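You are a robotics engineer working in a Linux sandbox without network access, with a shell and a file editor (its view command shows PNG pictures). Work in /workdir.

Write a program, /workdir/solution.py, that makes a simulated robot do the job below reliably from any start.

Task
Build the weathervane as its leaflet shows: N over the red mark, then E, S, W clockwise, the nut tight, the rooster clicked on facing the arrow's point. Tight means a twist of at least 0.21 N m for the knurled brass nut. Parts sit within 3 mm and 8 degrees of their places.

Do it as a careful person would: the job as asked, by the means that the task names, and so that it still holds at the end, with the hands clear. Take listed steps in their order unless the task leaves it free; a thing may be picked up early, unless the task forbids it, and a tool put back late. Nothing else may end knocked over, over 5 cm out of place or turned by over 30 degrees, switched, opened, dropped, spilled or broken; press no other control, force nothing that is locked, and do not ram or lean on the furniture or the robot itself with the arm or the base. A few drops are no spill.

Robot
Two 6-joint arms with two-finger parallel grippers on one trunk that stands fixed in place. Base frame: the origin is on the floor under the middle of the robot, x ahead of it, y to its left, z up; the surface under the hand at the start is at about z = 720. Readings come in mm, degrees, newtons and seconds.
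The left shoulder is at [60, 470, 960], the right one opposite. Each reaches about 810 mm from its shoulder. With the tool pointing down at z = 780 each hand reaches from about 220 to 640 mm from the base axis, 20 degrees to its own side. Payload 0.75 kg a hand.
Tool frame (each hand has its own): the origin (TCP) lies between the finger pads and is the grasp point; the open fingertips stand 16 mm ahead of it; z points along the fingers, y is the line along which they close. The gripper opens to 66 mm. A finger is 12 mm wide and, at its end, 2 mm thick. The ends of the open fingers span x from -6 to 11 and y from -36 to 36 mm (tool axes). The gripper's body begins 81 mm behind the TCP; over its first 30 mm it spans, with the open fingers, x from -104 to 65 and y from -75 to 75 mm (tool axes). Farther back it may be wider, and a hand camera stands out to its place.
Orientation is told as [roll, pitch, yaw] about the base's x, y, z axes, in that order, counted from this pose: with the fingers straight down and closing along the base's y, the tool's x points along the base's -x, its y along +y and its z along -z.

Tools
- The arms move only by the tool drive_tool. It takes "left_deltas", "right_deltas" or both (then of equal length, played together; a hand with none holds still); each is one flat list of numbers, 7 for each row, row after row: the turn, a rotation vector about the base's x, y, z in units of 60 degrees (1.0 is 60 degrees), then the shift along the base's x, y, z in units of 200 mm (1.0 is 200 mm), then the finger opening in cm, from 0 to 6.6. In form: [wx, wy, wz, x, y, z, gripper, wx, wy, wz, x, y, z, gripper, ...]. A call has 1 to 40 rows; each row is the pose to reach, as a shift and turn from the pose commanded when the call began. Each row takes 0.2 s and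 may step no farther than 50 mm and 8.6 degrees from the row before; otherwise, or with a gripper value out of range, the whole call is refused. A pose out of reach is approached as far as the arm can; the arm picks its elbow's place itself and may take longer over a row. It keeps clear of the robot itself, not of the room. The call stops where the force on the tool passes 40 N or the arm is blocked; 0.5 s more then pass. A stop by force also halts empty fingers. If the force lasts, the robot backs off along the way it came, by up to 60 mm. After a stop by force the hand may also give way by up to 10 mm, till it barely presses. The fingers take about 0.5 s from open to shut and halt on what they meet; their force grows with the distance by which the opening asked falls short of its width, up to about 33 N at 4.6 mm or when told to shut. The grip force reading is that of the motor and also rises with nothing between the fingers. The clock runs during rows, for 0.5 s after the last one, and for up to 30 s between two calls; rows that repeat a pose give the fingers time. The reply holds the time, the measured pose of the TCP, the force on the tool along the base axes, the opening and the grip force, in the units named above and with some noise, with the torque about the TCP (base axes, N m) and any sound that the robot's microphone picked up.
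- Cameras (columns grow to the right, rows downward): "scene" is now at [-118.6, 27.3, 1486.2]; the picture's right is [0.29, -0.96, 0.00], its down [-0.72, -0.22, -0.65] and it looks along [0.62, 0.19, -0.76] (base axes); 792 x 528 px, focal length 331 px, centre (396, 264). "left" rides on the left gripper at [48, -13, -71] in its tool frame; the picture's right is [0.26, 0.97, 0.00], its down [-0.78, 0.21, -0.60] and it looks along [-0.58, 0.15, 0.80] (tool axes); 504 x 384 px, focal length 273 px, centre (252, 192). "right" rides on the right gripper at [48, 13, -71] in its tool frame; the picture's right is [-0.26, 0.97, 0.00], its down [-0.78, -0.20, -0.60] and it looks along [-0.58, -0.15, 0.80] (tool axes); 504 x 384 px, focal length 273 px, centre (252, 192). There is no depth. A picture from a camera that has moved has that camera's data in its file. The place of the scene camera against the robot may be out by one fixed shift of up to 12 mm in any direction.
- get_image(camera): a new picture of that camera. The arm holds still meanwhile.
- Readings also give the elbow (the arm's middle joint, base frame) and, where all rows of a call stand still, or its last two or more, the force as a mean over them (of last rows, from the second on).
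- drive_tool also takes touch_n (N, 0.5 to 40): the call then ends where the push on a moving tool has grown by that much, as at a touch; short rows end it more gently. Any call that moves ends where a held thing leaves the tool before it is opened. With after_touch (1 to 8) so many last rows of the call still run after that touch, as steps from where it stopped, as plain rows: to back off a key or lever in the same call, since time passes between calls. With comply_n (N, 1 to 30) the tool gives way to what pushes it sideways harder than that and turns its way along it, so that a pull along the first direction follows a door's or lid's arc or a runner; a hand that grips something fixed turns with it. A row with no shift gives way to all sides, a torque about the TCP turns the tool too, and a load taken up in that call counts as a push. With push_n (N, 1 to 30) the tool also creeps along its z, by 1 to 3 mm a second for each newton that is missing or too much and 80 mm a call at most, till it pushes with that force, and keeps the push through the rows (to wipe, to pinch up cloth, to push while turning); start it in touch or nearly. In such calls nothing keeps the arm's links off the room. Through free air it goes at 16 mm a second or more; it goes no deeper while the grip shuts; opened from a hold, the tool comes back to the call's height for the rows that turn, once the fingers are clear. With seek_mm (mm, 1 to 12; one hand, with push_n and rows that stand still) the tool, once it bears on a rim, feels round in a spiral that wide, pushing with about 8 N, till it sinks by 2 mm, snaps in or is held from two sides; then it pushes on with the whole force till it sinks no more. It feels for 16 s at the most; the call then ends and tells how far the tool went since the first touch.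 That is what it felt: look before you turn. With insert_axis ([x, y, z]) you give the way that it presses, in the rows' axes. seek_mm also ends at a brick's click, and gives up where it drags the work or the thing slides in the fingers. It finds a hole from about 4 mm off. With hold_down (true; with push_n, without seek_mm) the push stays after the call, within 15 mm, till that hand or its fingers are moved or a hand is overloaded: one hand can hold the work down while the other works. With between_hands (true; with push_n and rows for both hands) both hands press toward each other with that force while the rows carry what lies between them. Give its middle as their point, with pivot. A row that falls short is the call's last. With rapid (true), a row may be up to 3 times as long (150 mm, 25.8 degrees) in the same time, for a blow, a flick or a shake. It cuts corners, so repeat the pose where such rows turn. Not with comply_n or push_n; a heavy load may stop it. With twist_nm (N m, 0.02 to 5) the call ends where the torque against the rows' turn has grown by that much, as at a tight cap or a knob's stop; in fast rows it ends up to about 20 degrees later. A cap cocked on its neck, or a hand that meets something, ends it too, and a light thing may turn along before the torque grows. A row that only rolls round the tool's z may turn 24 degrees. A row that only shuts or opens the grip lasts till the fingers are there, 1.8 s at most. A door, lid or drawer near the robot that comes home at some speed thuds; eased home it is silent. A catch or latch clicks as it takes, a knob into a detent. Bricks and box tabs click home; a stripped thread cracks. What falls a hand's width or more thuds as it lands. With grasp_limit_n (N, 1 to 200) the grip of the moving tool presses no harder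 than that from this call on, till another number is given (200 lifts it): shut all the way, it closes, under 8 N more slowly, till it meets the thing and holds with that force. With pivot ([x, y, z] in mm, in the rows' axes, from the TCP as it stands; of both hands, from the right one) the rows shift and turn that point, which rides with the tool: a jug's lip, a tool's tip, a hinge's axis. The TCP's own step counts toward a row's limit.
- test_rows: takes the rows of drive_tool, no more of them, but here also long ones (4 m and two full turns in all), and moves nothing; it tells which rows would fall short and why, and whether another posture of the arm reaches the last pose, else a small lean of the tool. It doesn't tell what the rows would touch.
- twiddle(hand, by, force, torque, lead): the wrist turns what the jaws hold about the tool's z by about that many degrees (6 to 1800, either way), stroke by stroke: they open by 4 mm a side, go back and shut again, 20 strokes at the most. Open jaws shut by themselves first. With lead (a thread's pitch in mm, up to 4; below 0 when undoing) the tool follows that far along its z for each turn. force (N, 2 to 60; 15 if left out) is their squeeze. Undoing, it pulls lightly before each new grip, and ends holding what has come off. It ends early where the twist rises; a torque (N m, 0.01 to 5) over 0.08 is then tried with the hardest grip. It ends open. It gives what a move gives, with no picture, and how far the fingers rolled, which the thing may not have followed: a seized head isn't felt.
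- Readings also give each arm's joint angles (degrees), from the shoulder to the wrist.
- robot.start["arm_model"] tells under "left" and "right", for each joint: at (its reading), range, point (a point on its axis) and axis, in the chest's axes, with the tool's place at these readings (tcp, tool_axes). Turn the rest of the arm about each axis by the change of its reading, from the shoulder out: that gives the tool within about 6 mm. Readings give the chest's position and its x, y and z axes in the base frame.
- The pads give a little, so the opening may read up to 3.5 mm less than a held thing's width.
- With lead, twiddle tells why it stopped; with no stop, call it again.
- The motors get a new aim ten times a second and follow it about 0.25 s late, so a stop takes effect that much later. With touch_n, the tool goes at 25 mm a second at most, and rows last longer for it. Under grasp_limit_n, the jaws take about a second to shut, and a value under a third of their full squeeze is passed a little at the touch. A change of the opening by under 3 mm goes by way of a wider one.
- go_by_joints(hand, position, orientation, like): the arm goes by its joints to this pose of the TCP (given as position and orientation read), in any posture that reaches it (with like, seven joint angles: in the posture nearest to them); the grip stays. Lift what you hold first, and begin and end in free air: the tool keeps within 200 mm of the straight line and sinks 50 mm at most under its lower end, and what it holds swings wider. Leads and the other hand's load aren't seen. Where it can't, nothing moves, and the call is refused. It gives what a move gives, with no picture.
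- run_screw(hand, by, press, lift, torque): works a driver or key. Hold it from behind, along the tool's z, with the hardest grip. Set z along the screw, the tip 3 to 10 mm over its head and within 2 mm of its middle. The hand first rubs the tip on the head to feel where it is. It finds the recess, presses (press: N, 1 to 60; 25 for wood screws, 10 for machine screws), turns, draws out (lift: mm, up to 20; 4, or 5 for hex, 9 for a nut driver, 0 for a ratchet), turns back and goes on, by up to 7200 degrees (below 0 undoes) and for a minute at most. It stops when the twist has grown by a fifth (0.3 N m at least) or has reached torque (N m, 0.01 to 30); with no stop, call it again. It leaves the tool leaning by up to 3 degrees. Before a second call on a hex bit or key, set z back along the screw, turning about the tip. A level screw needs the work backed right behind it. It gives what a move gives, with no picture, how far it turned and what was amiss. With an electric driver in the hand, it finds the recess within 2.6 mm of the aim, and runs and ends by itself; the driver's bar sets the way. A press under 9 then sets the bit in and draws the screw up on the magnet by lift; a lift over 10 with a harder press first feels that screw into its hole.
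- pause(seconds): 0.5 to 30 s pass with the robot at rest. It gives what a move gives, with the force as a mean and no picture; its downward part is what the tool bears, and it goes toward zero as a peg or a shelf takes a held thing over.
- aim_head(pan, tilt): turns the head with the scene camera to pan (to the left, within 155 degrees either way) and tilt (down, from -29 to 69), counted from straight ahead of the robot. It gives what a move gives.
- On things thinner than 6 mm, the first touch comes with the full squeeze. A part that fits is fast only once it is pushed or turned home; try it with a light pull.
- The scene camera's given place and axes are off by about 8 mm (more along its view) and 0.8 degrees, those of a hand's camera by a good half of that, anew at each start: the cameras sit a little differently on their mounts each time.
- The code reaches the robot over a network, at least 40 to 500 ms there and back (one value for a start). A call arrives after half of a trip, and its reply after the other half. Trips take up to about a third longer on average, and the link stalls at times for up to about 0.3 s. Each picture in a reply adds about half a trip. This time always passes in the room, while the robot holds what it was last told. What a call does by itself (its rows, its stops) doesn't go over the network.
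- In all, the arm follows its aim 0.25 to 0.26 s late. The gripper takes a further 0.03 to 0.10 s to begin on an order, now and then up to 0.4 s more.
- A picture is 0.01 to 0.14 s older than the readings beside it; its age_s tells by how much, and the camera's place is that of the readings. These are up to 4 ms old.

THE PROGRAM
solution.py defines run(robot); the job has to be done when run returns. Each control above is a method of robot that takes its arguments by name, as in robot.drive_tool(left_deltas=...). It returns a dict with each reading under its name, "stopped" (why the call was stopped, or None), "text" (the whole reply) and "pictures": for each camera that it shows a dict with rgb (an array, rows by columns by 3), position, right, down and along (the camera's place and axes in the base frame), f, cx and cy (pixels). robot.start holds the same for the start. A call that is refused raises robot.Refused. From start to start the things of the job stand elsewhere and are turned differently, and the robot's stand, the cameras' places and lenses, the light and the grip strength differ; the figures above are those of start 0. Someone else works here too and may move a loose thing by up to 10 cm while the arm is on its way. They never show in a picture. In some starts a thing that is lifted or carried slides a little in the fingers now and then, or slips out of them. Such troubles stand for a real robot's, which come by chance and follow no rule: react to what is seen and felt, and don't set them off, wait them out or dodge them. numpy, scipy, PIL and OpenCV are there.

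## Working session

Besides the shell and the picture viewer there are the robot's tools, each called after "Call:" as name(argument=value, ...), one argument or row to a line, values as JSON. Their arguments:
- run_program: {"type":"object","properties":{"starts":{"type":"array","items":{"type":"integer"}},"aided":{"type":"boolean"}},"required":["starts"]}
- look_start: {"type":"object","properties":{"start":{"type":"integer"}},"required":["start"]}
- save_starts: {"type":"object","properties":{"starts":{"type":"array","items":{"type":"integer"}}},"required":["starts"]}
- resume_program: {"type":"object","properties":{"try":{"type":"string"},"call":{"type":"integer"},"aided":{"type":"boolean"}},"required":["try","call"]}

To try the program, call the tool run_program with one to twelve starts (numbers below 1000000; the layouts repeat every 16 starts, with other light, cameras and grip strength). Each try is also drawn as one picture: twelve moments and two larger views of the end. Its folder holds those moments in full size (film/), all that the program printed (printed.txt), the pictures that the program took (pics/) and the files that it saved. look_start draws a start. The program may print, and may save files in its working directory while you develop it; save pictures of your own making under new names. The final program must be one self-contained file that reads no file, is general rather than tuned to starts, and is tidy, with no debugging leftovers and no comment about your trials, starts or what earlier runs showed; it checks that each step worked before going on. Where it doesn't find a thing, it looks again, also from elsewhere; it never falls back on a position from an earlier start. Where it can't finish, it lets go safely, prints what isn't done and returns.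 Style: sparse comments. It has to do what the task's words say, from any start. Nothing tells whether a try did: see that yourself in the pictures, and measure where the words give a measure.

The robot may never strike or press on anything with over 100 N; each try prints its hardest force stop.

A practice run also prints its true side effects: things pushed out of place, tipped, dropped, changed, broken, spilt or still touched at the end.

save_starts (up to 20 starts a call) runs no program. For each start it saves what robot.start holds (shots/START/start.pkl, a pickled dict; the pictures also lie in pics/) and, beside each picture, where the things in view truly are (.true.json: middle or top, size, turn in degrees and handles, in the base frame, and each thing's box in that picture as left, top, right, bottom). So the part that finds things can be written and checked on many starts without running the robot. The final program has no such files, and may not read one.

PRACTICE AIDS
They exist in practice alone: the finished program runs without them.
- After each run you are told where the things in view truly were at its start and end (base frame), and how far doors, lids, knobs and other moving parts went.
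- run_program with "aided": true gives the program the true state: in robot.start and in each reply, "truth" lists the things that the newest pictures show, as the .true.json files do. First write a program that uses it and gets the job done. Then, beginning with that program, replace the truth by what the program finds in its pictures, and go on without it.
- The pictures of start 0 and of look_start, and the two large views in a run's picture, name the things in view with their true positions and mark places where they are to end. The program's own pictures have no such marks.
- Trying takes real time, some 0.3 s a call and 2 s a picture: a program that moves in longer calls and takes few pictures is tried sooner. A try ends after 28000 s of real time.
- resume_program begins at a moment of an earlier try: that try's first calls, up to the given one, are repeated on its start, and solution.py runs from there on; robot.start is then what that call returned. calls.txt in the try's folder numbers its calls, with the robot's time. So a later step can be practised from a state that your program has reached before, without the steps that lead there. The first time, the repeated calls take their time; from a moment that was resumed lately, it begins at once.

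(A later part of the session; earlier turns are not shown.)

Call:
run_program(
  starts=[19,20,21,23,26,28,30,31,32,33,34,38],
  aided=true,
)

```text
start 19: the program ran to its end; ended at 2686 s after 939 calls; force stops 0; side effects: none; picture: runs/023_start19/film.png
truly, at the start (base frame, mm): weathervane base middle [490.0, 61.0, 832.0], turned -88.0 degrees; louvred cupola middle [358.0, 13.0, 755.0], turned 27.0 degrees; copper roof middle [497.0, 278.0, 746.0], turned -88.0 degrees; large copper ball middle [370.0, 85.0, 743.0], turned -88.0 degrees; compass cross middle [366.0, 225.0, 737.0], turned -88.0 degrees; small copper ball middle [534.0, -30.0, 739.0], turned 16.0 degrees; north letter middle [328.0, -76.0, 754.0], turned -88.0 degrees; east letter middle [393.0, -143.0, 754.0], turned -88.0 degrees; south letter middle [330.0, -145.0, 754.0], turned -88.0 degrees; west letter middle [390.0, -73.0, 754.0], turned -88.0 degrees; vane arrow middle [370.0, -257.0, 737.0], turned 4.0 degrees; knurled brass nut middle [463.0, -179.0, 736.0], turned 166.0 degrees; painted rooster middle [466.0, -100.0, 777.0], turned -88.0 degrees; grey parts board middle [422.0, 57.0, 731.0], turned -88.0 degrees; single flag base middle [640.0, 125.0, 741.0], turned -90.0 degrees
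truly, at the end (base frame, mm): weathervane base middle [547.0, 134.0, 831.0], turned 171.0 degrees; louvred cupola middle [546.0, 134.0, 775.0], turned 171.0 degrees; copper roof middle [546.0, 134.0, 818.0], turned 171.0 degrees; large copper ball middle [547.0, 134.0, 849.0], turned 85.0 degrees; compass cross middle [546.0, 134.0, 871.0], turned -107.0 degrees; small copper ball middle [547.0, 134.0, 889.0], turned -67.0 degrees; north letter middle [566.0, 198.0, 892.0], turned -107.0 degrees; east letter middle [609.0, 115.0, 892.0], turned 163.0 degrees; south letter middle [528.0, 71.0, 892.0], turned -107.0 degrees; west letter middle [483.0, 153.0, 892.0], turned 163.0 degrees; vane arrow middle [370.0, -257.0, 737.0], turned 4.0 degrees; knurled brass nut middle [547.0, 134.0, 906.0], turned 37.0 degrees; painted rooster middle [458.0, -93.0, 777.0], turned -89.0 degrees; long-staffed vintage flag cloth middle [624.0, 555.0, 1067.0]
truly, parts that move: table tool drawer slides from 0 (shut) to 300 (open) mm: 0 at the start, 0 to 0 on the way, 0 at the end
Setback: the right arm can't reach there
Setback: the E doesn't sit right
Setback: the E doesn't sit right
Setback: the E doesn't go on
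Setback: the E doesn't sit right
Setback: the E is nowhere to be seen
Gave up: the E is nowhere to be seen
939 calls ["the N isn't in its slot", "the E isn't in its slot", "the S isn't in its slot", "the W isn't in its slot", "the arrow isn't on", "the rooster isn't on"]

start 20: the program ran to its end; ended at 1329 s after 588 calls; force stops 0; side effects: none; picture: runs/023_start20/film.png
truly, at the start (base frame, mm): weathervane base middle [478.0, 106.0, 831.0], turned -15.0 degrees; louvred cupola middle [306.0, 117.0, 755.0], turned -180.0 degrees; copper roof middle [536.0, 311.0, 746.0], turned 47.0 degrees; large copper ball middle [363.0, 44.0, 743.0], turned 134.0 degrees; compass cross middle [370.0, 280.0, 737.0], turned -90.0 degrees; small copper ball middle [259.0, -15.0, 730.0], turned 163.0 degrees; north letter middle [323.0, -20.0, 754.0], turned -90.0 degrees; east letter middle [385.0, -90.0, 754.0], turned -90.0 degrees; south letter middle [323.0, -90.0, 754.0], turned -90.0 degrees; west letter middle [385.0, -20.0, 754.0], turned -90.0 degrees; vane arrow middle [422.0, -76.0, 746.0], turned -93.0 degrees; knurled brass nut middle [265.0, 40.0, 727.0], turned -129.0 degrees; painted rooster middle [460.0, -49.0, 777.0], turned -90.0 degrees; grey parts board middle [420.0, 110.0, 730.0], turned -90.0 degrees; single flag base middle [640.0, 225.0, 741.0], turned -90.0 degrees
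truly, at the end (base frame, mm): weathervane base middle [457.0, 169.0, 831.0], turned -32.0 degrees; louvred cupola middle [457.0, 169.0, 775.0], turned 148.0 degrees; copper roof middle [457.0, 169.0, 818.0], turned 58.0 degrees; large copper ball middle [457.0, 170.0, 849.0], turned 102.0 degrees; compass cross middle [457.0, 169.0, 871.0], turned -122.0 degrees; small copper ball middle [457.0, 169.0, 889.0], turned 126.0 degrees; north letter middle [423.0, 113.0, 892.0], turned 58.0 degrees; east letter middle [401.0, 203.0, 892.0], turned -32.0 degrees; south letter middle [492.0, 225.0, 892.0], turned 57.0 degrees; west letter middle [514.0, 134.0, 892.0], turned -33.0 degrees; vane arrow middle [458.0, 169.0, 934.0], turned -32.0 degrees; knurled brass nut middle [457.0, 169.0, 906.0], turned 155.0 degrees; painted rooster middle [456.0, 170.0, 989.0], turned -32.0 degrees; long-staffed vintage flag cloth middle [623.0, 655.0, 1067.0]
truly, parts that move: table tool drawer slides from 0 (shut) to 300 (open) mm: 0 at the start, 0 to 0 on the way, 0 at the end
588 calls []

start 21: the program ran to its end; ended at 1563 s after 624 calls; force stops 0; side effects: none; picture: runs/023_start21/film.png
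truly, at the start (base frame, mm): weathervane base middle [486.0, 16.0, 831.0], turned -89.0 degrees; louvred cupola middle [505.0, 137.0, 755.0], turned -89.0 degrees; copper roof middle [589.0, 258.0, 742.0], turned 91.0 degrees; large copper ball middle [494.0, 237.0, 743.0], turned -88.0 degrees; compass cross middle [365.0, 185.0, 737.0], turned -89.0 degrees; small copper ball middle [313.0, -50.0, 739.0], turned 78.0 degrees; north letter middle [321.0, -115.0, 754.0], turned -89.0 degrees; east letter middle [383.0, -185.0, 754.0], turned -89.0 degrees; south letter middle [321.0, -185.0, 754.0], turned -89.0 degrees; west letter middle [383.0, -115.0, 754.0], turned -89.0 degrees; vane arrow middle [523.0, -143.0, 746.0], turned -89.0 degrees; knurled brass nut middle [414.0, -245.0, 736.0], turned 10.0 degrees; painted rooster middle [458.0, -143.0, 777.0], turned -89.0 degrees; grey parts board middle [416.0, 16.0, 730.0], turned -89.0 degrees; single flag base middle [640.0, 125.0, 741.0], turned -90.0 degrees
truly, at the end (base frame, mm): weathervane base middle [360.0, 17.0, 831.0], turned -74.0 degrees; louvred cupola middle [360.0, 17.0, 775.0], turned -74.0 degrees; copper roof middle [360.0, 17.0, 818.0], turned -164.0 degrees; large copper ball middle [361.0, 17.0, 849.0], turned -153.0 degrees; compass cross middle [361.0, 17.0, 871.0], turned -165.0 degrees; small copper ball middle [361.0, 17.0, 889.0], turned -8.0 degrees; north letter middle [297.0, -1.0, 892.0], turned 16.0 degrees; east letter middle [343.0, 81.0, 892.0], turned -75.0 degrees; south letter middle [424.0, 35.0, 892.0], turned 17.0 degrees; west letter middle [378.0, -47.0, 892.0], turned -75.0 degrees; vane arrow middle [544.0, -116.0, 738.0], turned -64.0 degrees; knurled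 brass nut middle [360.0, 17.0, 906.0], turned -72.0 degrees; painted rooster middle [458.0, -143.0, 777.0], turned -89.0 degrees; long-staffed vintage flag cloth middle [624.0, 555.0, 1067.0]
truly, parts that move: table tool drawer slides from 0 (shut) to 300 (open) mm: 0 at the start, 0 to 0 on the way, 0 at the end
Setback: the arrow slipped out of the right hand
Setback: no grip brings the arrow to its place
Setback: no grip brings the arrow to its place
Setback: no grip brings the arrow to its place
Setback: no grip brings the arrow to its place
Gave up: no grip brings the arrow to its place
624 calls ["the arrow isn't on", "the rooster isn't on"]

start 23: the program ran to its end; ended at 1462 s after 689 calls; force stops 5, the hardest at 40 N; side effects: none; picture: runs/023_start23/film.png
truly, at the start (base frame, mm): weathervane base middle [490.0, 10.0, 831.0], turned -90.0 degrees; louvred cupola middle [507.0, 219.0, 755.0], turned 83.0 degrees; copper roof middle [604.0, 239.0, 743.0], turned 30.0 degrees; large copper ball middle [537.0, 107.0, 743.0], turned 159.0 degrees; compass cross middle [370.0, 180.0, 737.0], turned -90.0 degrees; small copper ball middle [266.0, -248.0, 730.0], turned 42.0 degrees; north letter middle [323.0, -120.0, 754.0], turned -90.0 degrees; east letter middle [385.0, -190.0, 754.0], turned -90.0 degrees; south letter middle [323.0, -190.0, 754.0], turned -90.0 degrees; west letter middle [385.0, -120.0, 754.0], turned -90.0 degrees; vane arrow middle [531.0, -177.0, 746.0], turned 94.0 degrees; knurled brass nut middle [452.0, -283.0, 727.0], turned -173.0 degrees; painted rooster middle [460.0, -149.0, 777.0], turned -90.0 degrees; grey parts board middle [420.0, 10.0, 730.0], turned -90.0 degrees;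 single flag base middle [640.0, 125.0, 741.0], turned -90.0 degrees
truly, at the end (base frame, mm): weathervane base middle [387.0, 2.0, 831.0], turned -90.0 degrees; louvred cupola middle [387.0, 2.0, 775.0], turned 0.0 degrees; copper roof middle [387.0, 2.0, 818.0], turned -90.0 degrees; large copper ball middle [387.0, 2.0, 849.0], turned 71.0 degrees; compass cross middle [387.0, 2.0, 871.0], turned -90.0 degrees; small copper ball middle [387.0, 2.0, 889.0], turned -37.0 degrees; north letter middle [321.0, 2.0, 892.0], turned 0.0 degrees; east letter middle [387.0, 67.0, 892.0], turned -90.0 degrees; south letter middle [452.0, 2.0, 892.0], turned -2.0 degrees; west letter middle [386.0, -64.0, 892.0], turned -90.0 degrees; vane arrow middle [387.0, 2.0, 934.0], turned -87.0 degrees; knurled brass nut middle [387.0, 2.0, 906.0], turned 143.0 degrees; painted rooster middle [386.0, 7.0, 988.0], turned -86.0 degrees; long-staffed vintage flag cloth middle [624.0, 555.0, 1067.0]
truly, parts that move: table tool drawer slides from 0 (shut) to 300 (open) mm: 0 at the start, 0 to 0 on the way, 0 at the end
Setback: the fingers didn't get the nut
689 calls []

start 26: the program ran to its end; ended at 1642 s after 706 calls; force stops 0; side effects: none; picture: runs/023_start26/film.png
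truly, at the start (base frame, mm): weathervane base middle [449.0, 124.0, 831.0], turned 42.0 degrees; louvred cupola middle [410.0, 240.0, 755.0], turned -45.0 degrees; copper roof middle [384.0, 360.0, 745.0], turned 120.0 degrees; large copper ball middle [420.0, -123.0, 734.0], turned -55.0 degrees; compass cross middle [276.0, 177.0, 737.0], turned -45.0 degrees; small copper ball middle [574.0, 96.0, 739.0], turned 115.0 degrees; north letter middle [455.0, -69.0, 754.0], turned -45.0 degrees; east letter middle [548.0, -74.0, 754.0], turned -45.0 degrees; south letter middle [504.0, -118.0, 754.0], turned -45.0 degrees; west letter middle [499.0, -25.0, 754.0], turned -45.0 degrees; vane arrow middle [510.0, -83.0, 746.0], turned 133.0 degrees; knurled brass nut middle [363.0, -23.0, 736.0], turned 134.0 degrees; painted rooster middle [572.0, 8.0, 777.0], turned -45.0 degrees; grey parts board middle [431.0, 92.0, 730.0], turned -45.0 degrees; single flag base middle [506.0, 329.0, 741.0], turned -45.0 degrees; table tool drawer middle [362.0, 192.0, 608.0], slid to 0.0 (shut 0.0, open 300.0)
truly, at the end (base frame, mm): weathervane base middle [307.0, 108.0, 831.0], turned 28.0 degrees; louvred cupola middle [307.0, 108.0, 775.0], turned -153.0 degrees; copper roof middle [307.0, 108.0, 818.0], turned 28.0 degrees; large copper ball middle [307.0, 108.0, 849.0], turned 35.0 degrees; compass cross middle [307.0, 108.0, 871.0], turned -63.0 degrees; small copper ball middle [306.0, 109.0, 889.0], turned 143.0 degrees; north letter middle [337.0, 50.0, 892.0], turned 117.0 degrees; east letter middle [248.0, 78.0, 892.0], turned 27.0 degrees; south letter middle [277.0, 167.0, 892.0], turned 117.0 degrees; west letter middle [365.0, 138.0, 892.0], turned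 -153.0 degrees; vane arrow middle [307.0, 108.0, 934.0], turned 27.0 degrees; knurled brass nut middle [307.0, 108.0, 906.0], turned 107.0 degrees; painted rooster middle [306.0, 106.0, 988.0], turned 27.0 degrees; long-staffed vintage flag cloth middle [190.0, 621.0, 1067.0]
truly, parts that move: table tool drawer slides from 0 (shut) to 300 (open) mm: 0 at the start, 0 to 0 on the way, 0 at the end
Setback: the right arm can't reach there
Setback: the fingers didn't get the arrow
706 calls []

start 28: the program ran to its end; ended at 1729 s after 634 calls; force stops 0; side effects: none; picture: runs/023_start28/film.png
truly, at the start (base frame, mm): weathervane base middle [445.0, 177.0, 831.0], turned -45.0 degrees; louvred cupola middle [375.0, 276.0, 755.0], turned -45.0 degrees; copper roof middle [346.0, 366.0, 746.0], turned -137.0 degrees; large copper ball middle [508.0, 296.0, 734.0], turned -36.0 degrees; compass cross middle [240.0, 212.0, 737.0], turned -45.0 degrees; small copper ball middle [384.0, 22.0, 739.0], turned -144.0 degrees; north letter middle [419.0, -33.0, 754.0], turned -45.0 degrees; east letter middle [513.0, -39.0, 754.0], turned -45.0 degrees; south letter middle [469.0, -83.0, 754.0], turned -45.0 degrees; west letter middle [463.0, 11.0, 754.0], turned -45.0 degrees; vane arrow middle [583.0, 88.0, 746.0], turned -45.0 degrees; knurled brass nut middle [519.0, -148.0, 729.0], turned 110.0 degrees; painted rooster middle [537.0, 43.0, 777.0], turned -45.0 degrees; single flag base middle [470.0, 364.0, 741.0], turned -45.0 degrees; small navy stick flag middle [464.0, 486.0, 723.0], turned -47.0 degrees; small royal-blue stick flag cloth middle [678.0, 567.0, 885.0]
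truly, at the end (base frame, mm): weathervane base middle [436.0, 193.0, 831.0], turned -46.0 degrees; louvred cupola middle [436.0, 193.0, 775.0], turned -47.0 degrees; copper roof middle [436.0, 192.0, 818.0], turned 44.0 degrees; large copper ball middle [436.0, 192.0, 849.0], turned -34.0 degrees; compass cross middle [436.0, 193.0, 871.0], turned -46.0 degrees; small copper ball middle [436.0, 193.0, 889.0], turned -178.0 degrees; north letter middle [389.0, 148.0, 892.0], turned 42.0 degrees; east letter middle [391.0, 241.0, 892.0], turned -46.0 degrees; south letter middle [484.0, 239.0, 892.0], turned 43.0 degrees; west letter middle [482.0, 145.0, 892.0], turned -47.0 degrees; vane arrow middle [436.0, 192.0, 934.0], turned -44.0 degrees; knurled brass nut middle [436.0, 193.0, 906.0], turned -2.0 degrees; painted rooster middle [435.0, 194.0, 989.0], turned -46.0 degrees; long-staffed vintage flag cloth middle [155.0, 656.0, 1067.0]; single flag base middle [470.0, 364.0, 741.0], turned -45.0 degrees
truly, parts that move: table tool drawer slides from 0 (shut) to 300 (open) mm: 0 at the start, 0 to 0 on the way, 0 at the end
634 calls []

start 30: the program ran to its end; ended at 1527 s after 684 calls; force stops 1, the hardest at 40 N; side effects: none; picture: runs/023_start30/film.png
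truly, at the start (base frame, mm): weathervane base middle [436.0, 84.0, 831.0], turned -131.0 degrees; louvred cupola middle [410.0, 241.0, 755.0], turned -45.0 degrees; copper roof middle [402.0, 405.0, 740.0], turned -118.0 degrees; large copper ball middle [463.0, -135.0, 743.0], turned 8.0 degrees; compass cross middle [276.0, 177.0, 737.0], turned -45.0 degrees; small copper ball middle [607.0, -132.0, 732.0], turned 151.0 degrees; north letter middle [455.0, -68.0, 754.0], turned -45.0 degrees; east letter middle [548.0, -74.0, 754.0], turned -45.0 degrees; south letter middle [504.0, -118.0, 754.0], turned -45.0 degrees; west letter middle [499.0, -25.0, 754.0], turned -45.0 degrees; vane arrow middle [619.0, 53.0, 746.0], turned -45.0 degrees; knurled brass nut middle [399.0, -45.0, 736.0], turned 173.0 degrees; painted rooster middle [572.0, 8.0, 777.0], turned -45.0 degrees; grey parts board middle [431.0, 92.0, 730.0], turned -45.0 degrees; single flag base middle [505.0, 329.0, 741.0], turned -45.0 degrees
truly, at the end (base frame, mm): weathervane base middle [291.0, 121.0, 831.0], turned -146.0 degrees; louvred cupola middle [291.0, 120.0, 775.0], turned 34.0 degrees; copper roof middle [291.0, 121.0, 818.0], turned 34.0 degrees; large copper ball middle [291.0, 121.0, 849.0], turned -23.0 degrees; compass cross middle [291.0, 120.0, 871.0], turned 124.0 degrees; small copper ball middle [291.0, 121.0, 889.0], turned -95.0 degrees; north letter middle [254.0, 175.0, 892.0], turned -56.0 degrees; east letter middle [345.0, 157.0, 892.0], turned -146.0 degrees; south letter middle [327.0, 66.0, 892.0], turned -56.0 degrees; west letter middle [236.0, 84.0, 892.0], turned -146.0 degrees; vane arrow middle [291.0, 120.0, 934.0], turned -146.0 degrees;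 knurled brass nut middle [291.0, 121.0, 906.0], turned 25.0 degrees; painted rooster middle [294.0, 120.0, 988.0], turned -147.0 degrees; long-staffed vintage flag cloth middle [190.0, 621.0, 1067.0]
truly, parts that move: table tool drawer slides from 0 (shut) to 300 (open) mm: 0 at the start, 0 to 0 on the way, 0 at the end
684 calls []

start 31: the program ran to its end; ended at 1471 s after 605 calls; force stops 1, the hardest at 40 N; side effects: none; picture: runs/023_start31/film.png
truly, at the start (base frame, mm): weathervane base middle [445.0, 177.0, 831.0], turned -45.0 degrees; louvred cupola middle [375.0, 305.0, 755.0], turned 47.0 degrees; copper roof middle [301.0, 343.0, 746.0], turned -45.0 degrees; large copper ball middle [390.0, -62.0, 743.0], turned 175.0 degrees; compass cross middle [240.0, 212.0, 737.0], turned -45.0 degrees; small copper ball middle [553.0, -115.0, 732.0], turned -26.0 degrees; north letter middle [419.0, -33.0, 754.0], turned -45.0 degrees; east letter middle [513.0, -39.0, 754.0], turned -45.0 degrees; south letter middle [469.0, -83.0, 754.0], turned -45.0 degrees; west letter middle [463.0, 11.0, 754.0], turned -45.0 degrees; vane arrow middle [583.0, 88.0, 746.0], turned -45.0 degrees; knurled brass nut middle [310.0, 129.0, 736.0], turned 119.0 degrees; painted rooster middle [537.0, 43.0, 777.0], turned -45.0 degrees; grey parts board middle [396.0, 127.0, 730.0], turned -45.0 degrees; single flag base middle [470.0, 364.0, 741.0], turned -45.0 degrees; small navy stick flag middle [464.0, 486.0, 723.0], turned -47.0 degrees
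truly, at the end (base frame, mm): weathervane base middle [422.0, 209.0, 831.0], turned -46.0 degrees; louvred cupola middle [422.0, 210.0, 775.0], turned 44.0 degrees; copper roof middle [422.0, 209.0, 818.0], turned 134.0 degrees; large copper ball middle [422.0, 209.0, 849.0], turned -161.0 degrees; compass cross middle [422.0, 209.0, 871.0], turned -136.0 degrees; small copper ball middle [422.0, 209.0, 889.0], turned -65.0 degrees; north letter middle [375.0, 163.0, 892.0], turned 44.0 degrees; east letter middle [377.0, 257.0, 892.0], turned -46.0 degrees; south letter middle [469.0, 255.0, 892.0], turned 44.0 degrees; west letter middle [468.0, 162.0, 892.0], turned -45.0 degrees; vane arrow middle [423.0, 209.0, 934.0], turned -46.0 degrees; knurled brass nut middle [422.0, 209.0, 906.0], turned 70.0 degrees; painted rooster middle [422.0, 212.0, 988.0], turned -46.0 degrees; long-staffed vintage flag cloth middle [155.0, 656.0, 1067.0]; single flag base middle [470.0, 364.0, 741.0], turned -45.0 degrees
truly, parts that move: table tool drawer slides from 0 (shut) to 300 (open) mm: 0 at the start, 0 to 0 on the way, 0 at the end
605 calls []

start 32: the program ran to its end; ended at 1716 s after 688 calls; force stops 0; side effects: none; picture: runs/023_start32/film.png
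truly, at the start (base frame, mm): weathervane base middle [490.0, 10.0, 831.0], turned -90.0 degrees; louvred cupola middle [555.0, 114.0, 755.0], turned 0.0 degrees; copper roof middle [555.0, 253.0, 746.0], turned -91.0 degrees; large copper ball middle [504.0, 182.0, 743.0], turned -177.0 degrees; compass cross middle [370.0, 180.0, 737.0], turned -90.0 degrees; small copper ball middle [267.0, -187.0, 730.0], turned -33.0 degrees; north letter middle [323.0, -120.0, 754.0], turned -90.0 degrees; east letter middle [385.0, -190.0, 754.0], turned -90.0 degrees; south letter middle [323.0, -190.0, 754.0], turned -90.0 degrees; west letter middle [385.0, -120.0, 754.0], turned -90.0 degrees; vane arrow middle [519.0, -204.0, 746.0], turned 76.0 degrees; knurled brass nut middle [351.0, -69.0, 736.0], turned -78.0 degrees; painted rooster middle [460.0, -149.0, 777.0], turned -90.0 degrees; grey parts board middle [420.0, 10.0, 730.0], turned -90.0 degrees; single flag base middle [640.0, 125.0, 741.0], turned -90.0 degrees; stickless flag middle [784.0, -127.0, 721.0]
truly, at the end (base frame, mm): weathervane base middle [340.0, 31.0, 831.0], turned -90.0 degrees; louvred cupola middle [340.0, 31.0, 775.0], turned -91.0 degrees; copper roof middle [340.0, 31.0, 818.0], turned 0.0 degrees; large copper ball middle [340.0, 32.0, 849.0], turned 82.0 degrees; compass cross middle [340.0, 31.0, 871.0], turned 89.0 degrees; small copper ball middle [340.0, 31.0, 889.0], turned -120.0 degrees; north letter middle [273.0, 32.0, 892.0], turned -1.0 degrees; east letter middle [340.0, 97.0, 892.0], turned -90.0 degrees; south letter middle [406.0, 31.0, 892.0], turned 0.0 degrees; west letter middle [339.0, -34.0, 892.0], turned -91.0 degrees; vane arrow middle [340.0, 31.0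, 934.0], turned -91.0 degrees; knurled brass nut middle [340.0, 31.0, 906.0], turned -143.0 degrees; painted rooster middle [340.0, 32.0, 989.0], turned -90.0 degrees; long-staffed vintage flag cloth middle [623.0, 555.0, 1067.0]
truly, parts that move: table tool drawer slides from 0 (shut) to 300 (open) mm: 0 at the start, 0 to 0 on the way, 0 at the end
Setback: the E has shifted too far in the fingers
688 calls []

start 33: the program ran to its end; ended at 1558 s after 655 calls; force stops 0; side effects: none; picture: runs/023_start33/film.png
truly, at the start (base frame, mm): weathervane base middle [488.0, 11.0, 831.0], turned -90.0 degrees; louvred cupola middle [544.0, 114.0, 755.0], turned 11.0 degrees; copper roof middle [502.0, 231.0, 746.0], turned -90.0 degrees; large copper ball middle [283.0, -11.0, 743.0], turned -15.0 degrees; compass cross middle [367.0, 180.0, 737.0], turned -90.0 degrees; small copper ball middle [369.0, -72.0, 739.0], turned 105.0 degrees; north letter middle [321.0, -120.0, 754.0], turned -90.0 degrees; east letter middle [383.0, -190.0, 754.0], turned -90.0 degrees; south letter middle [321.0, -190.0, 754.0], turned -90.0 degrees; west letter middle [383.0, -120.0, 754.0], turned -90.0 degrees; vane arrow middle [523.0, -149.0, 746.0], turned -90.0 degrees; knurled brass nut middle [410.0, -249.0, 736.0], turned -166.0 degrees; painted rooster middle [458.0, -149.0, 777.0], turned -90.0 degrees; grey parts board middle [418.0, 11.0, 730.0], turned -90.0 degrees; single flag base middle [640.0, 125.0, 741.0], turned -90.0 degrees
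truly, at the end (base frame, mm): weathervane base middle [358.0, 76.0, 831.0], turned -151.0 degrees; louvred cupola middle [358.0, 76.0, 775.0], turned -61.0 degrees; copper roof middle [358.0, 75.0, 818.0], turned -151.0 degrees; large copper ball middle [357.0, 75.0, 849.0], turned -117.0 degrees; compass cross middle [357.0, 76.0, 871.0], turned 120.0 degrees; small copper ball middle [357.0, 75.0, 889.0], turned 157.0 degrees; north letter middle [325.0, 133.0, 892.0], turned -60.0 degrees; east letter middle [415.0, 108.0, 892.0], turned -150.0 degrees; south letter middle [390.0, 19.0, 892.0], turned -61.0 degrees; west letter middle [300.0, 43.0, 892.0], turned -150.0 degrees; vane arrow middle [525.0, -148.0, 746.0], turned -90.0 degrees; knurled brass nut middle [358.0, 76.0, 906.0], turned 109.0 degrees; painted rooster middle [459.0, -147.0, 777.0], turned -90.0 degrees; long-staffed vintage flag cloth middle [624.0, 555.0, 1067.0]
truly, parts that move: table tool drawer slides from 0 (shut) to 300 (open) mm: 0 at the start, 0 to 0 on the way, 0 at the end
Setback: the E doesn't sit right
Setback: no grip brings the E to its place
Setback: no grip brings the E to its place
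Setback: no grip brings the E to its place
Setback: no grip brings the E to its place
Gave up: no grip brings the E to its place
655 calls ["the E isn't in its slot", "the arrow isn't on", "the rooster isn't on"]

start 34: the program ran to its end; ended at 1521 s after 644 calls; force stops 0; side effects: none; picture: runs/023_start34/film.png
truly, at the start (base frame, mm): weathervane base middle [451.0, 165.0, 831.0], turned -45.0 degrees; louvred cupola middle [350.0, 449.0, 746.0], turned 9.0 degrees; copper roof middle [306.0, 331.0, 746.0], turned -45.0 degrees; large copper ball middle [515.0, -132.0, 743.0], turned -7.0 degrees; compass cross middle [246.0, 200.0, 737.0], turned -45.0 degrees; small copper ball middle [541.0, 326.0, 730.0], turned 36.0 degrees; north letter middle [425.0, -45.0, 754.0], turned -45.0 degrees; east letter middle [518.0, -50.0, 754.0], turned -45.0 degrees; south letter middle [474.0, -94.0, 754.0], turned -45.0 degrees; west letter middle [468.0, -1.0, 754.0], turned -45.0 degrees; vane arrow middle [589.0, 77.0, 746.0], turned -45.0 degrees; knurled brass nut middle [353.0, -10.0, 736.0], turned 50.0 degrees; painted rooster middle [542.0, 32.0, 777.0], turned -45.0 degrees; grey parts board middle [401.0, 116.0, 730.0], turned -45.0 degrees; single flag base middle [470.0, 364.0, 741.0], turned -45.0 degrees; small navy stick flag middle [464.0, 486.0, 723.0], turned -47.0 degrees
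truly, at the end (base frame, mm): weathervane base middle [361.0, 105.0, 831.0], turned -29.0 degrees; louvred cupola middle [361.0, 105.0, 775.0], turned 151.0 degrees; copper roof middle [361.0, 105.0, 818.0], turned -30.0 degrees; large copper ball middle [361.0, 106.0, 849.0], turned -36.0 degrees; compass cross middle [361.0, 105.0, 871.0], turned -30.0 degrees; small copper ball middle [361.0, 105.0, 889.0], turned 54.0 degrees; north letter middle [328.0, 47.0, 892.0], turned 60.0 degrees; east letter middle [304.0, 137.0, 892.0], turned -30.0 degrees; south letter middle [393.0, 162.0, 892.0], turned 60.0 degrees; west letter middle [418.0, 72.0, 892.0], turned -30.0 degrees; vane arrow middle [361.0, 105.0, 934.0], turned -30.0 degrees; knurled brass nut middle [361.0, 105.0, 906.0], turned -7.0 degrees; painted rooster middle [560.0, -4.0, 777.0], turned -61.0 degrees; long-staffed vintage flag cloth middle [155.0, 656.0, 1067.0]; single flag base middle [469.0, 365.0, 741.0], turned -45.0 degrees
truly, parts that move: table tool drawer slides from 0 (shut) to 300 (open) mm: 0 at the start, 0 to 0 on the way, 0 at the end
Setback: the left arm has no clear way
Setback: the left arm has no clear way
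Setback: the left arm has no clear way
Setback: the left arm has no clear way
Setback: the left arm has no clear way
Gave up: the left arm has no clear way
644 calls ["the rooster isn't on"]

start 38: the program ran to its end; ended at 1606 s after 702 calls; force stops 0; side effects: none; picture: runs/023_start38/film.png
truly, at the start (base frame, mm): weathervane base middle [488.0, 133.0, 832.0], turned -88.0 degrees; louvred cupola middle [503.0, 253.0, 755.0], turned -88.0 degrees; copper roof middle [584.0, 368.0, 742.0], turned 72.0 degrees; large copper ball middle [264.0, 48.0, 734.0], turned -51.0 degrees; compass cross middle [362.0, 298.0, 737.0], turned -88.0 degrees; small copper ball middle [378.0, 180.0, 739.0], turned -128.0 degrees; north letter middle [326.0, -3.0, 755.0], turned -88.0 degrees; east letter middle [390.0, -71.0, 755.0], turned -88.0 degrees; south letter middle [328.0, -73.0, 755.0], turned -88.0 degrees; west letter middle [388.0, -1.0, 754.0], turned -88.0 degrees; vane arrow middle [529.0, -26.0, 746.0], turned -88.0 degrees; knurled brass nut middle [279.0, -72.0, 732.0], turned -143.0 degrees; painted rooster middle [464.0, -27.0, 777.0], turned -88.0 degrees; grey parts board middle [418.0, 130.0, 731.0], turned -88.0 degrees; single flag base middle [640.0, 225.0, 741.0], turned -90.0 degrees
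truly, at the end (base frame, mm): weathervane base middle [452.0, 133.0, 831.0], turned -123.0 degrees; louvred cupola middle [452.0, 134.0, 775.0], turned -123.0 degrees; copper roof middle [453.0, 133.0, 818.0], turned -123.0 degrees; large copper ball middle [453.0, 133.0, 849.0], turned -24.0 degrees; compass cross middle [453.0, 133.0, 871.0], turned 57.0 degrees; small copper ball middle [453.0, 133.0, 889.0], turned -175.0 degrees; north letter middle [397.0, 169.0, 892.0], turned -33.0 degrees; east letter middle [489.0, 189.0, 892.0], turned -123.0 degrees; south letter middle [508.0, 98.0, 892.0], turned -33.0 degrees; west letter middle [416.0, 78.0, 892.0], turned -123.0 degrees; vane arrow middle [452.0, 133.0, 934.0], turned -123.0 degrees; knurled brass nut middle [452.0, 133.0, 906.0], turned 126.0 degrees; painted rooster middle [455.0, 135.0, 988.0], turned -123.0 degrees; long-staffed vintage flag cloth middle [624.0, 655.0, 1067.0]
truly, parts that move: table tool drawer slides from 0 (shut) to 300 (open) mm: 0 at the start, 0 to 0 on the way, 0 at the end
Setback: the large ball slipped out of the left hand
Setback: the nut slipped out of the left hand
702 calls []
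```

```bash
cd /workdir; grep -v 'wring\|  see\|cands\|stroke' runs/023_start19/trace.txt | sed -n '14,75p' | cut -c1-210
```

```text
[46 155s 958r] == step 1 cpu 148
[56 206s 1326r] took small ball R20 w27 x0(7.7) open 25.5 R.sma:87 R.roo:- err [-1.2  0.1  0. ]
[58 209s 1332r]  lifted R.sma:73 in hand [-0.2 -0.3  1.3 -0.5  0.8  0.4] 25.5
[68 235s 1380r]  set down R.sma:85 R.nut:- R.E:- R.roo:- (537.6 -137.4 730.0 y60.0 l0.1) small ball true [530.0, -138.0, 739.0] yaw 88.0 tilt 0 z [729.0, 749.0]
[76 255s 1403r] took base L50 w8 x0(1.8) open 8.0 L.bas:77 L.cup:- L.lar:- err [-0.6  0.5 -0.3]
[85 277s 1439r]  board 2 err [ 0. -1.  0.] yaw 0 lean 0/0 (465.1 98.8 728.6 y-87.5 l0.2) base true [459.0, 98.0, 831.0] yaw -87.0 tilt 0 z [729.0, 934.0]
[85 277s 1439r]  reloc 2 L.van:74 R.van:79 L.bas:77 R.bas:79 L.boa:68 R.boa:58 err [ 0. -1.  0.] yaw 0 lean 0/0
[85 277s 1439r] shoved  (465.1 98.8 728.6 y-87.5 l0.2) goal (467.3 99.1 728.6 y-87.8 l0.2) base true [459.0, 98.0, 831.0] yaw -87.0 tilt 0 z [729.0, 934.0]
[85 277s 1439r] == step 2 cpu 215
[94 302s 1466r] took cupola L45 w56 x-12(2.7) open 55.1 L.cup:91 L.lar:- L.N:- L.W:- err [0.7 0.6 0.5]
[96 304s 1471r]  lifted L.cup:87 in hand [ 0.6  0.1  1.   0.3 -0.1  0.1] 55.1
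[118 353s 1539r]  thread True [-0.1  1.7  0.7  0.1 -0.5  0.3] [-11.4, 8.5, 9.9] T(-0 -1 20 y0 l0)
[123 357s 1551r] mounted cupola [0.5 0.5 0.7] T(0 0 20 y0 l0)
[123 357s 1551r] == step 3 cpu 221
[130 374s 1570r] took roof L35 w22 x0(0.2) open 20.8 L.roo:83 L.cro:- err [-1.8  0.8 -0.1]
[132 376s 1576r]  lifted L.roo:82 in hand [-0.   1.  -0.8  0.5  0.2 -0.7] 20.8
[146 406s 1626r]  thread True [ 1.5  0.   0.1  0.  -0.1  0.3] [-0.5, 3.9, 10.0] T(0 0 72 y1 l0)
[151 411s 1640r] mounted roof [ 0.8 -0.2  0.5] T(0 0 72 y1 l0)
[151 411s 1640r] == step 4 cpu 227
[157 435s 1677r] took large ball L25 w36 x0(0.0) open 33.5 L.lar:87 L.cro:- err [-0.4 -0.4  0.6]
[159 438s 1683r]  lifted L.lar:89 in hand [-0.3 -0.4  0.6 -0.5 -0.1 -1.1] 33.5
[179 478s 1748r]  thread True [ 0.2  1.3 -0.   0.1  0.   0.2] [2.1, -0.5, 8.2] T(0 0 106 y-84 l1)
[184 482s 1759r] mounted large ball [ 0.7 -0.1  0.2] T(0 0 106 y-84 l0)
[184 482s 1759r] == step 5 cpu 238
[194 505s 1783r] took cross L0 w24 x0(0.2) open 23.2 L.cro:67 err [ 1.  -0.5  1.2]
[196 507s 1787r]  lifted L.cro:68 in hand [-0.1 -1.3  1.6 -0.5 -0.2  0.2] 23.2
[214 545s 1849r]  thread False [-1.5  0.7 16.   1.2  1.   0. ] [0.5, -0.6, 26.6] T(0 0 151 y90 l6)
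[232 575s 1895r]  thread False [-1.5  0.6 16.2  1.3  1.2 -0.1] [3.2, -3.4, 26.3] T(0 1 151 y90 l6)
[250 607s 1941r]  thread True [-0.2  0.3 -0.3  0.2 -0.1  0. ] [8.7, -10.5, 10.4] T(0 0 134 y90 l3)
[255 612s 1954r] mounted cross [ 0.7 -1.   2.1] T(0 0 134 y90 l0)
[255 612s 1954r] == step 6 cpu 252
[266 639s 1983r] took small ball R40 w27 x0(0.8) open 25.5 R.sma:84 R.nut:- R.E:- R.roo:- err [-0.3 -0.2  0.2]
[268 642s 1988r]  lifted R.sma:75 in hand [-0.2 -0.1  0.4 -0.4  0.1  0.2] 25.5
[287 679s 2043r]  thread True [ 0.4 -0.   0.5  0.  -0.3  0.3] [-7.2, -9.9, 5.2] T(0 1 150 y130 l2)
[292 684s 2057r] mounted small ball [ 0.5 -0.2  0.3] T(0 1 150 y130 l0)
[292 684s 2057r] == step 7 cpu 259
[303 713s 2102r] took nut R45 w28 x0(1.7) open 26.3 R.nut:86 R.E:- R.S:- R.W:- R.arr:- R.roo:- err [ 1.   0.5 -0.4]
[305 715s 2110r]  lifted R.nut:79 in hand [ 0.  -0.8 -0.6 -1.3  6.9  1.6] 26.1
[305 715s 2110r] RAISE the right arm can't reach there 
[305 715s 2110r] TROUBLE None  [None, 'nut']
[313 728s 2133r]  set down R.nut:88 R.E:- R.roo:- (528.1 -159.3 726.2 y-60.6 l2.0) nut true [521.0, -160.0, 736.0] yaw 139.0 tilt 0 z [729.0, 743.0]
[315 733s 2143r]  base (465.7 99.4 728.5 y-87.2 l0.2) (465.7 99.4 728.5 y-87.2 l0.2) base true [459.0, 98.0, 831.0] yaw -87.0 tilt 0 z [729.0, 934.0]
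[336 795s 2227r]  reloc 10 R.bas:- R.bas:- R.bas:72 R.bas:- L.boa:63 L.boa:81 L.boa:90 L.boa:79 L.boa:67 R.boa:80 R.boa:75 R.boa:68 R.boa:90 R.boa:92 err [ 1. -1.  0.] yaw -0 lean 0/0
[336 795s 2229r]  stocked nut:54/352 N:63/822 E:54/540 S:56/834 W:57/897 arr:76/1983 roo:64/1730
[345 823s 2256r] took nut R45 w28 x0(5.7) open 26.9 R.nut:83 R.E:- R.roo:- err [ 1.   1.4 -0. ]
[347 825s 2260r]  lifted R.nut:77 in hand [ 1.4 -1.   0.9 -1.7 -1.5 -2. ] 26.9
[364 865s 2328r]  thread True [-0.7  0.1 -1.4  0.   0.2  0.2] [0.6, 1.9, 8.3] T(0 0 176 y176 l0)
[369 870s 2339r] mounted nut [0.2 5.8 0.4] T(0 0 176 y177 l0)
[369 870s 2339r] == step 8 cpu 285
[479 1178s 2833r] !! drive_tool ['stopped in row 4 (left hand): the torque grew by the amount asked; the commanded pose is now the measured one']
[490 1191s 2864r] == step 9 cpu 304
[498 1214s 2885r] took N L10 w5 x0(-0.5) open 3.6 L.N:74 L.E:- L.S:63 L.W:70 L.roo:- err [-0.2  0.1 -0.1]
[500 1217s 2890r]  lifted L.N:74 in hand [-0.3 -0.1 -0.1  0.1  0.1 -0.4] 3.6
[515 1245s 2937r]  thread True [ 0.5 -0.9  1.8 -0.5 -0.4  0.1] [-0.5, 1.0, 14.7] T(-65 -0 4 y-1 l0)
[520 1249s 2949r] mounted N [0.3 1.4 1.6] T(-1 -66 138 y88 l0)
[520 1249s 2949r] == step 10 cpu 312
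[528 1270s 2971r] took W L15 w5 x0(-0.4) open 3.9 L.W:70 L.E:73 L.S:- L.roo:- err [0.1 0.8 0.9]
[530 1272s 2976r]  lifted L.W:67 in hand [ 0.1 -0.4  0.7 -0.6 -0.1 -0. ] 3.9
[546 1302s 3026r]  thread True [ 0.7  1.7  0.2  0.5 -0.2  0. ] [9.5, -8.0, 13.1] T(1 -66 3 y-90 l1)
[551 1306s 3038r] mounted W [ 0.6 -0.1  2.2] T(66 -1 138 y-1 l0)
[551 1306s 3038r] == step 11 cpu 319
[561 1330s 3065r] took S L25 w5 x0(0.4) open 4.1 L.S:69 L.E:78 L.arr:- L.roo:- err [-0.4 -0.6 -0.5]
```

```bash
cd /workdir; grep -v 'wring\|cands\|stroke' runs/023_start19/trace.txt | awk -F'[][ ]' '$2>=578' | head -48| cut -c1-250; grep 'stroke\|wring' runs/023_start19/trace.txt | cut -c1-150 | tail -12
```

```text
[578 1368s 3151r] !! drive_tool ['the left tool went since the first touch: [-2.5, 1.9, -12.2]', 'stopped in row 2 (left hand): it sank and bears again, or is held from two sides; the commanded pose is now th']
[579 1369s 3154r]   pressed (4,) {'seek_mm': 3} moved [ -2.5   2.  -11.9]
[581 1372s 3161r]  thread True [ 0.9 -1.4  0.8 -0.4 -0.5  0.1] [-0.7, -2.2, 12.4] T(67 0 3 y1 l1)
[586 1376s 3175r]   see (-66.2 -0.0 4.0 y180.0 l0.0) R.van:65 L.van:- R.cro:59 R.S:76 L.cro:70 L.S:66 (-65.7 0.3 5.2 y-179.7 l1.2) T(66 0 4 y1 l0)
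[586 1376s 3175r] mounted S [0.5 1.2 1.2] T(1 65 138 y90 l0)
[586 1376s 3175r] == step 12 cpu 326
[595 1401s 3212r] took E L35 w5 x0(5.5) open 3.9 L.E:75 L.arr:- L.roo:- err [ 2.5 -3.1 -3.9]
[597 1403s 3220r]  lifted L.E:87 in hand [-1.4 -3.2 -4.1 -3.5  0.4 -0.2] 3.8
[599 1410s 3233r]   see (-1.3 -67.7 32.0 y90.3 l0.5) L.van:66 L.cro:57 L.E:90 (-0.9 -68.0 31.3 y90.4 l0.9) T(4 66 28 y-89 l9)
[602 1418s 3249r]   see (0.8 -68.2 29.0 y90.5 l1.2) R.van:70 L.van:66 R.cro:61 R.E:64 L.cro:58 L.E:87 (-0.4 -62.9 28.9 y90.9 l5.7) T(3 66 26 y-89 l9)
[605 1421s 3257r]   see (0.2 -65.7 24.9 y89.9 l0.3) R.van:71 L.van:63 R.cro:57 R.E:65 L.cro:57 L.E:81 (-1.1 -65.2 25.1 y89.7 l1.1) T(3 66 22 y-91 l4)
[608 1424s 3265r]   see (0.1 -66.3 24.1 y89.7 l0.1) R.van:70 L.van:63 R.cro:55 R.E:64 L.cro:62 L.E:80 (-0.6 -66.2 24.4 y89.5 l0.8) T(2 67 21 y-91 l3)
[614 1432s 3279r]   see (-0.4 -66.3 26.0 y90.2 l0.2) R.van:70 L.van:65 R.cro:56 R.E:68 L.cro:63 L.E:81 (-0.8 -66.5 26.0 y90.1 l0.4) T(2 67 23 y-90 l2)
[620 1445s 3302r] !! drive_tool ['the left tool went since the first touch: [-0.1, -0.4, -11.3]', 'stopped in row 2 (left hand): it sank and bears again, or is held from two sides; the commanded pose is now th']
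[621 1446s 3304r]   pressed (4,) {'seek_mm': 3} moved [ -0.1  -0.5 -11.3]
[623 1448s 3313r]  thread True [ 2.7  0.9  2.8  0.3 -0.9  0.3] [3.8, 1.5, 19.7] T(-0 65 3 y-90 l1)
[628 1452s 3326r]   see (0.0 -66.1 4.0 y90.0 l0.0) R.van:71 L.van:67 R.cro:56 R.E:68 L.cro:67 L.E:62 (-1.6 -66.0 7.5 y92.0 l2.4) T(-0 66 4 y-90 l0)
[628 1452s 3326r] RAISE the E doesn't sit right 
[628 1452s 3326r] TROUBLE None  [None, None]
[631 1466s 3342r]  base (463.1 97.0 728.6 y-90.6 l0.1) (463.1 97.0 728.6 y-90.6 l0.1) base true [456.0, 96.0, 831.0] yaw -91.0 tilt 0 z [729.0, 934.0]
[652 1510s 3416r]  reloc 10 R.bas:- R.bas:- R.bas:68 R.bas:71 L.boa:68 L.boa:79 L.boa:90 L.boa:84 L.boa:66 R.boa:78 R.boa:71 R.boa:71 R.boa:77 R.boa:79 err [ 0. -0.  0.] yaw -1 lean 0/0
[652 1510s 3417r]  seek E N:71/1659 S:56/578 W:50/335 arr:75/1417 roo:68/1856 E true [457.0, 162.0, 892.0] yaw -91.0 tilt 0 z [867.0, 917.0]
[663 1560s 3482r]  found E L.E:- L.E:- L.E:- L.E:76 L.E:- R.E:- R.E:- R.E:- R.E:- R.E:68 L.E:69 L.E:73 R.E:- L.E:- err [ 1. -0.  1.] yaw -0 lean 1/0
[663 1560s 3482r]  stocked 
[668 1573s 3498r] took E L0 w5 x0(-0.6) open 4.1 L.E:67 err [0.5 0.1 0.8]
[670 1575s 3505r]  lifted L.E:70 in hand [ 0.1 -0.3  0.7 -0.5 -0.2  0.5] 4.1
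[672 1577s 3510r]   see (0.6 -66.4 35.0 y89.9 l0.2) L.van:73 L.cro:77 L.E:69 (1.0 -66.9 35.0 y90.2 l0.2) T(-1 67 31 y-90 l1)
[675 1585s 3526r]   see (0.7 -67.0 36.4 y90.2 l0.2) R.van:72 L.van:72 R.cro:58 R.E:68 L.cro:79 L.E:68 (0.8 -66.9 36.4 y90.4 l0.1) T(-1 67 33 y-90 l1)
[678 1588s 3534r]   see (-0.5 -66.5 25.7 y90.2 l0.2) R.van:70 L.van:71 R.cro:58 R.E:62 L.cro:79 L.E:70 (-0.1 -66.5 25.5 y90.5 l0.3) T(-0 66 22 y-90 l1)
[685 1601s 3558r]  thread True [-0.   1.7  2.9  0.5 -0.3  0.1] [3.7, -1.8, 18.1] T(1 66 3 y-91 l1)
[690 1605s 3572r]   see (0.1 -66.1 4.0 y90.0 l0.0) R.van:70 L.van:68 R.cro:65 R.E:69 L.cro:68 L.E:54 (1.2 -63.8 6.6 y98.4 l4.2) T(-0 66 4 y-90 l0)
[690 1605s 3572r] RAISE the E doesn't sit right 
[690 1605s 3572r] TROUBLE None  [None, None]
[693 1618s 3587r]  base (462.7 96.7 728.6 y-90.6 l0.1) (462.7 96.7 728.6 y-90.6 l0.1) base true [456.0, 96.0, 831.0] yaw -91.0 tilt 0 z [729.0, 934.0]
[714 1664s 3660r]  reloc 10 R.bas:- R.bas:- R.bas:66 R.bas:71 L.boa:66 L.boa:81 L.boa:91 L.boa:87 L.boa:65 R.boa:78 R.boa:71 R.boa:71 R.boa:76 R.boa:77 err [ 0. -0.  0.] yaw -1 lean 0/0
[714 1664s 3662r]  seek E N:71/1685 S:55/576 W:54/367 arr:75/1430 roo:67/1757 E true [457.0, 162.0, 892.0] yaw -91.0 tilt 0 z [867.0, 917.0]
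[722 1700s 3707r]  found E L.E:- L.E:- L.E:- L.E:73 L.E:- R.E:- R.E:- R.E:- R.E:- R.E:65 L.E:63 L.E:65 R.E:- err [ 1. -0.  1.] yaw -0 lean 0/0
[722 1700s 3707r]  stocked 
[729 1718s 3727r] took E L0 w5 x0(-0.6) open 3.7 L.E:67 err [ 0.1 -0.   0.7]
[731 1720s 3732r]  lifted L.E:72 in hand [-0.2  0.   0.5 -0.2 -0.   1.7] 3.7
[733 1722s 3737r]   see (-0.3 -66.2 35.3 y90.0 l0.2) L.van:72 L.cro:77 L.E:73 (-0.3 -66.8 34.8 y90.4 l0.2) T(-0 67 32 y-91 l1)
[736 1730s 3753r]   see (-0.4 -67.3 35.9 y90.4 l0.3) R.van:71 L.van:72 R.cro:62 R.E:65 L.cro:76 L.E:74 (-0.2 -67.3 36.3 y90.3 l0.5) T(-0 68 33 y-91 l1)
[740 1735s 3763r]   see (0.3 -66.1 25.4 y89.9 l0.2) R.van:71 L.van:72 R.cro:64 R.E:63 L.cro:80 L.E:74 (0.6 -66.1 25.1 y89.4 l0.2) T(-0 66 21 y-92 l1)
[744 1743s 3780r]  thread False [-0.2  1.5  3.2  0.4 -0.3  0.2] [3.3, -0.7, 17.3] T(1 66 3 y-91 l1)
[747 1745s 3790r]   see (-1.2 -64.8 27.6 y90.1 l0.3) R.van:71 L.van:71 R.cro:65 R.E:66 L.cro:76 L.E:73 (-0.5 -65.2 28.0 y90.3 l0.7) T(1 65 24 y-91 l1)
[750 1748s 3800r]   see (-0.1 -66.5 26.3 y90.1 l0.2) R.van:70 L.van:71 R.cro:68 R.E:63 L.cro:80 L.E:72 (-0.1 -66.4 26.3 y90.3 l0.3) T(1 66 23 y-91 l1)
[757 1762s 3824r]  thread False [-0.2  1.2  3.2  0.4 -0.2  0.3] [7.2, -3.9, 18.0] T(1 65 3 y-91 l1)
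[760 1764s 3834r]   see (0.2 -65.9 27.4 y90.3 l0.2) R.van:69 L.van:71 R.cro:58 R.E:64 L.cro:76 L.E:71 (0.4 -66.2 27.6 y90.2 l0.4) T(-0 66 24 y-91 l1)
[417 1007s 2525r]  stroke 273 0.00 [-43.   42.8  50.9   0.9  86.9 133.4] 24.8 [0.47, 0.28, 0.05] False T(0 0 173 y159 l0) base true [458.0, 98.0, 831.
[425 1035s 2579r]  stroke 273 0.00 [-43.   42.1  52.3   0.8  85.9 133. ] 24.8 [0.25, 0.42, 0.07] False T(0 0 173 y-111 l0) base true [458.0, 100.0, 83
[433 1060s 2627r]  stroke 273 0.00 [-43.   41.9  52.8   1.   85.3 133. ] 24.9 [-0.39, -0.29, 0.07] False T(0 0 172 y-21 l0) base true [458.0, 100.0, 8
[443 1087s 2682r]  stroke 280 0.00 [-42.9  41.8  53.1   0.8  84.8 140. ] 24.8 [0.37, 0.15, 0.06] False T(0 0 171 y62 l0) base true [458.0, 99.0, 831.0
[452 1114s 2736r]  stroke 273 0.00 [-43.   41.7  53.5   1.3  84.2 133. ] 25.0 [0.4, 0.37, 0.1] False T(0 0 171 y159 l0) base true [458.0, 99.0, 831.0]
[466 1152s 2802r]  stroke 279 0.00 [-43.4  41.2  54.3   0.9  83.6 139.3] 24.9 [0.21, 0.05, 0.16] False T(0 0 170 y-114 l0) base true [456.0, 96.0, 831
[481 1180s 2838r]    wring -118.2 -119.2 [0.27, 0.56, 0.3]
[482 1182s 2842r]    wring -115.7 -117.0 [-0.4, -0.01, 0.31]
[483 1183s 2846r]    wring -113.2 -114.3 [0.26, 0.39, 0.38]
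[484 1185s 2849r]    wring -110.7 -112.0 [0.21, 0.33, 0.34]
[485 1186s 2853r]    wring -108.2 -109.6 [-0.34, -0.05, 0.4]
[485 1186s 2853r]  stroke 30 0.37 [ -43.4   41.2   54.6    1.4   83.4 -109.6] 25.0 [-0.34, -0.05, 0.4] False T(0 0 170 y-134 l0) base true [455.0, 96.
```

```bash
cd /workdir; grep -v 'wring\|cands\|stroke' runs/023_start33/trace.txt | awk '/took E/{p=1} p' | head -24| cut -c1-250
```

```text
[519 1162s 3098r] took E R35 w5 x0(2.0) open 4.2 R.E:63 R.arr:- R.roo:- err [-0.1  1.3 -0.5]
[521 1164s 3104r]  lifted R.E:84 in hand [-0.8 -0.9 -0.6 -1.5 -0.1 -0.1] 4.2
[524 1179s 3125r]   see (-64.9 0.2 37.3 y-0.1 l0.2) R.van:- R.cro:- R.E:83 (-63.8 1.3 36.4 y-0.0 l0.8) T(-2 -63 37 y90 l1)
[527 1184s 3137r]   see (-66.3 0.5 37.1 y-0.0 l0.7) L.van:67 R.van:- L.cro:59 L.E:76 R.cro:- R.E:81 (-65.2 1.4 37.2 y-0.1 l0.9) T(-2 -65 37 y90 l1)
[533 1191s 3149r]   see (-65.3 0.2 19.5 y0.4 l0.3) L.van:67 R.van:- L.cro:58 L.E:74 R.cro:- R.E:84 (-64.5 1.4 19.4 y0.3 l0.5) T(-2 -65 20 y90 l1)
[539 1208s 3185r] !! drive_tool ['the right tool went since the first touch: [-3.0, -2.9, -12.0]', 'stopped in row 2 (right hand): it sank and bears again, or is held from two sides; the commanded pose is now t']
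[540 1208s 3188r]   pressed (4,) {'seek_mm': 3} moved [ -3.2  -2.7 -12.4]
[542 1211s 3195r]  thread True [ 0.1 -0.  -0.4 -0.3  0.5  0.1] [0.0, 0.8, 5.9] T(-2 -65 4 y90 l3)
[547 1215s 3210r]   see (-66.1 0.1 4.0 y-0.0 l0.0) L.van:67 R.van:67 L.cro:60 L.E:68 R.cro:72 R.E:77 (-65.6 -5.0 3.7 y0.1 l6.0) T(-1 -66 4 y90 l0)
[547 1215s 3210r] RAISE the E doesn't sit right 
[547 1215s 3210r] TROUBLE None  [None, None]
[550 1228s 3227r]  base (355.4 77.6 729.9 y-150.2 l0.3) (355.4 77.6 729.9 y-150.2 l0.3) base true [358.0, 76.0, 831.0] yaw -151.0 tilt 0 z [729.0, 934.0]
[572 1287s 3315r]  reloc 10 R.bas:- R.bas:- R.bas:- R.bas:75 L.boa:75 L.boa:92 L.boa:91 L.boa:71 L.boa:60 R.boa:77 R.boa:86 R.boa:75 R.boa:85 R.boa:88 err [ 0. -1.  0.] yaw 0 lean 0/0
[572 1287s 3317r]  seek E N:58/458 S:64/1445 W:54/289 arr:70/2520 roo:66/2755 E true [415.0, 108.0, 892.0] yaw -150.0 tilt 0 z [867.0, 917.0]
[582 1328s 3377r]  found E L.E:- L.E:- L.E:83 L.E:- L.E:- R.E:- R.E:- R.E:- R.E:- R.E:- L.E:85 L.E:85 R.E:- R.E:- err [-137.   45. -133.] yaw 60 lean 13/0
[582 1328s 3377r]  stocked 
[582 1328s 3382r] RAISE no grip brings the E to its place 
[582 1328s 3382r] TROUBLE None  [None, None]
[584 1338s 3394r]  base (356.0 77.3 729.8 y-150.3 l0.3) (356.0 77.3 729.8 y-150.3 l0.3) base true [358.0, 76.0, 831.0] yaw -151.0 tilt 0 z [729.0, 934.0]
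[606 1396s 3479r]  reloc 10 R.bas:- R.bas:- R.bas:- R.bas:76 L.boa:75 L.boa:92 L.boa:89 L.boa:71 L.boa:59 R.boa:78 R.boa:87 R.boa:75 R.boa:85 R.boa:90 err [ 1. -0.  0.] yaw 0 lean 0/0
[606 1396s 3481r]  stocked N:58/456 E:53/201 S:65/1452 W:54/292 arr:70/2516 roo:66/2726
[606 1396s 3485r] RAISE no grip brings the E to its place 
[606 1396s 3485r] TROUBLE None  [None, None]
[608 1412s 3501r]  base (355.8 77.4 729.8 y-150.3 l0.3) (355.8 77.4 729.8 y-150.3 l0.3) base true [358.0, 76.0, 831.0] yaw -151.0 tilt 0 z [729.0, 934.0]
```

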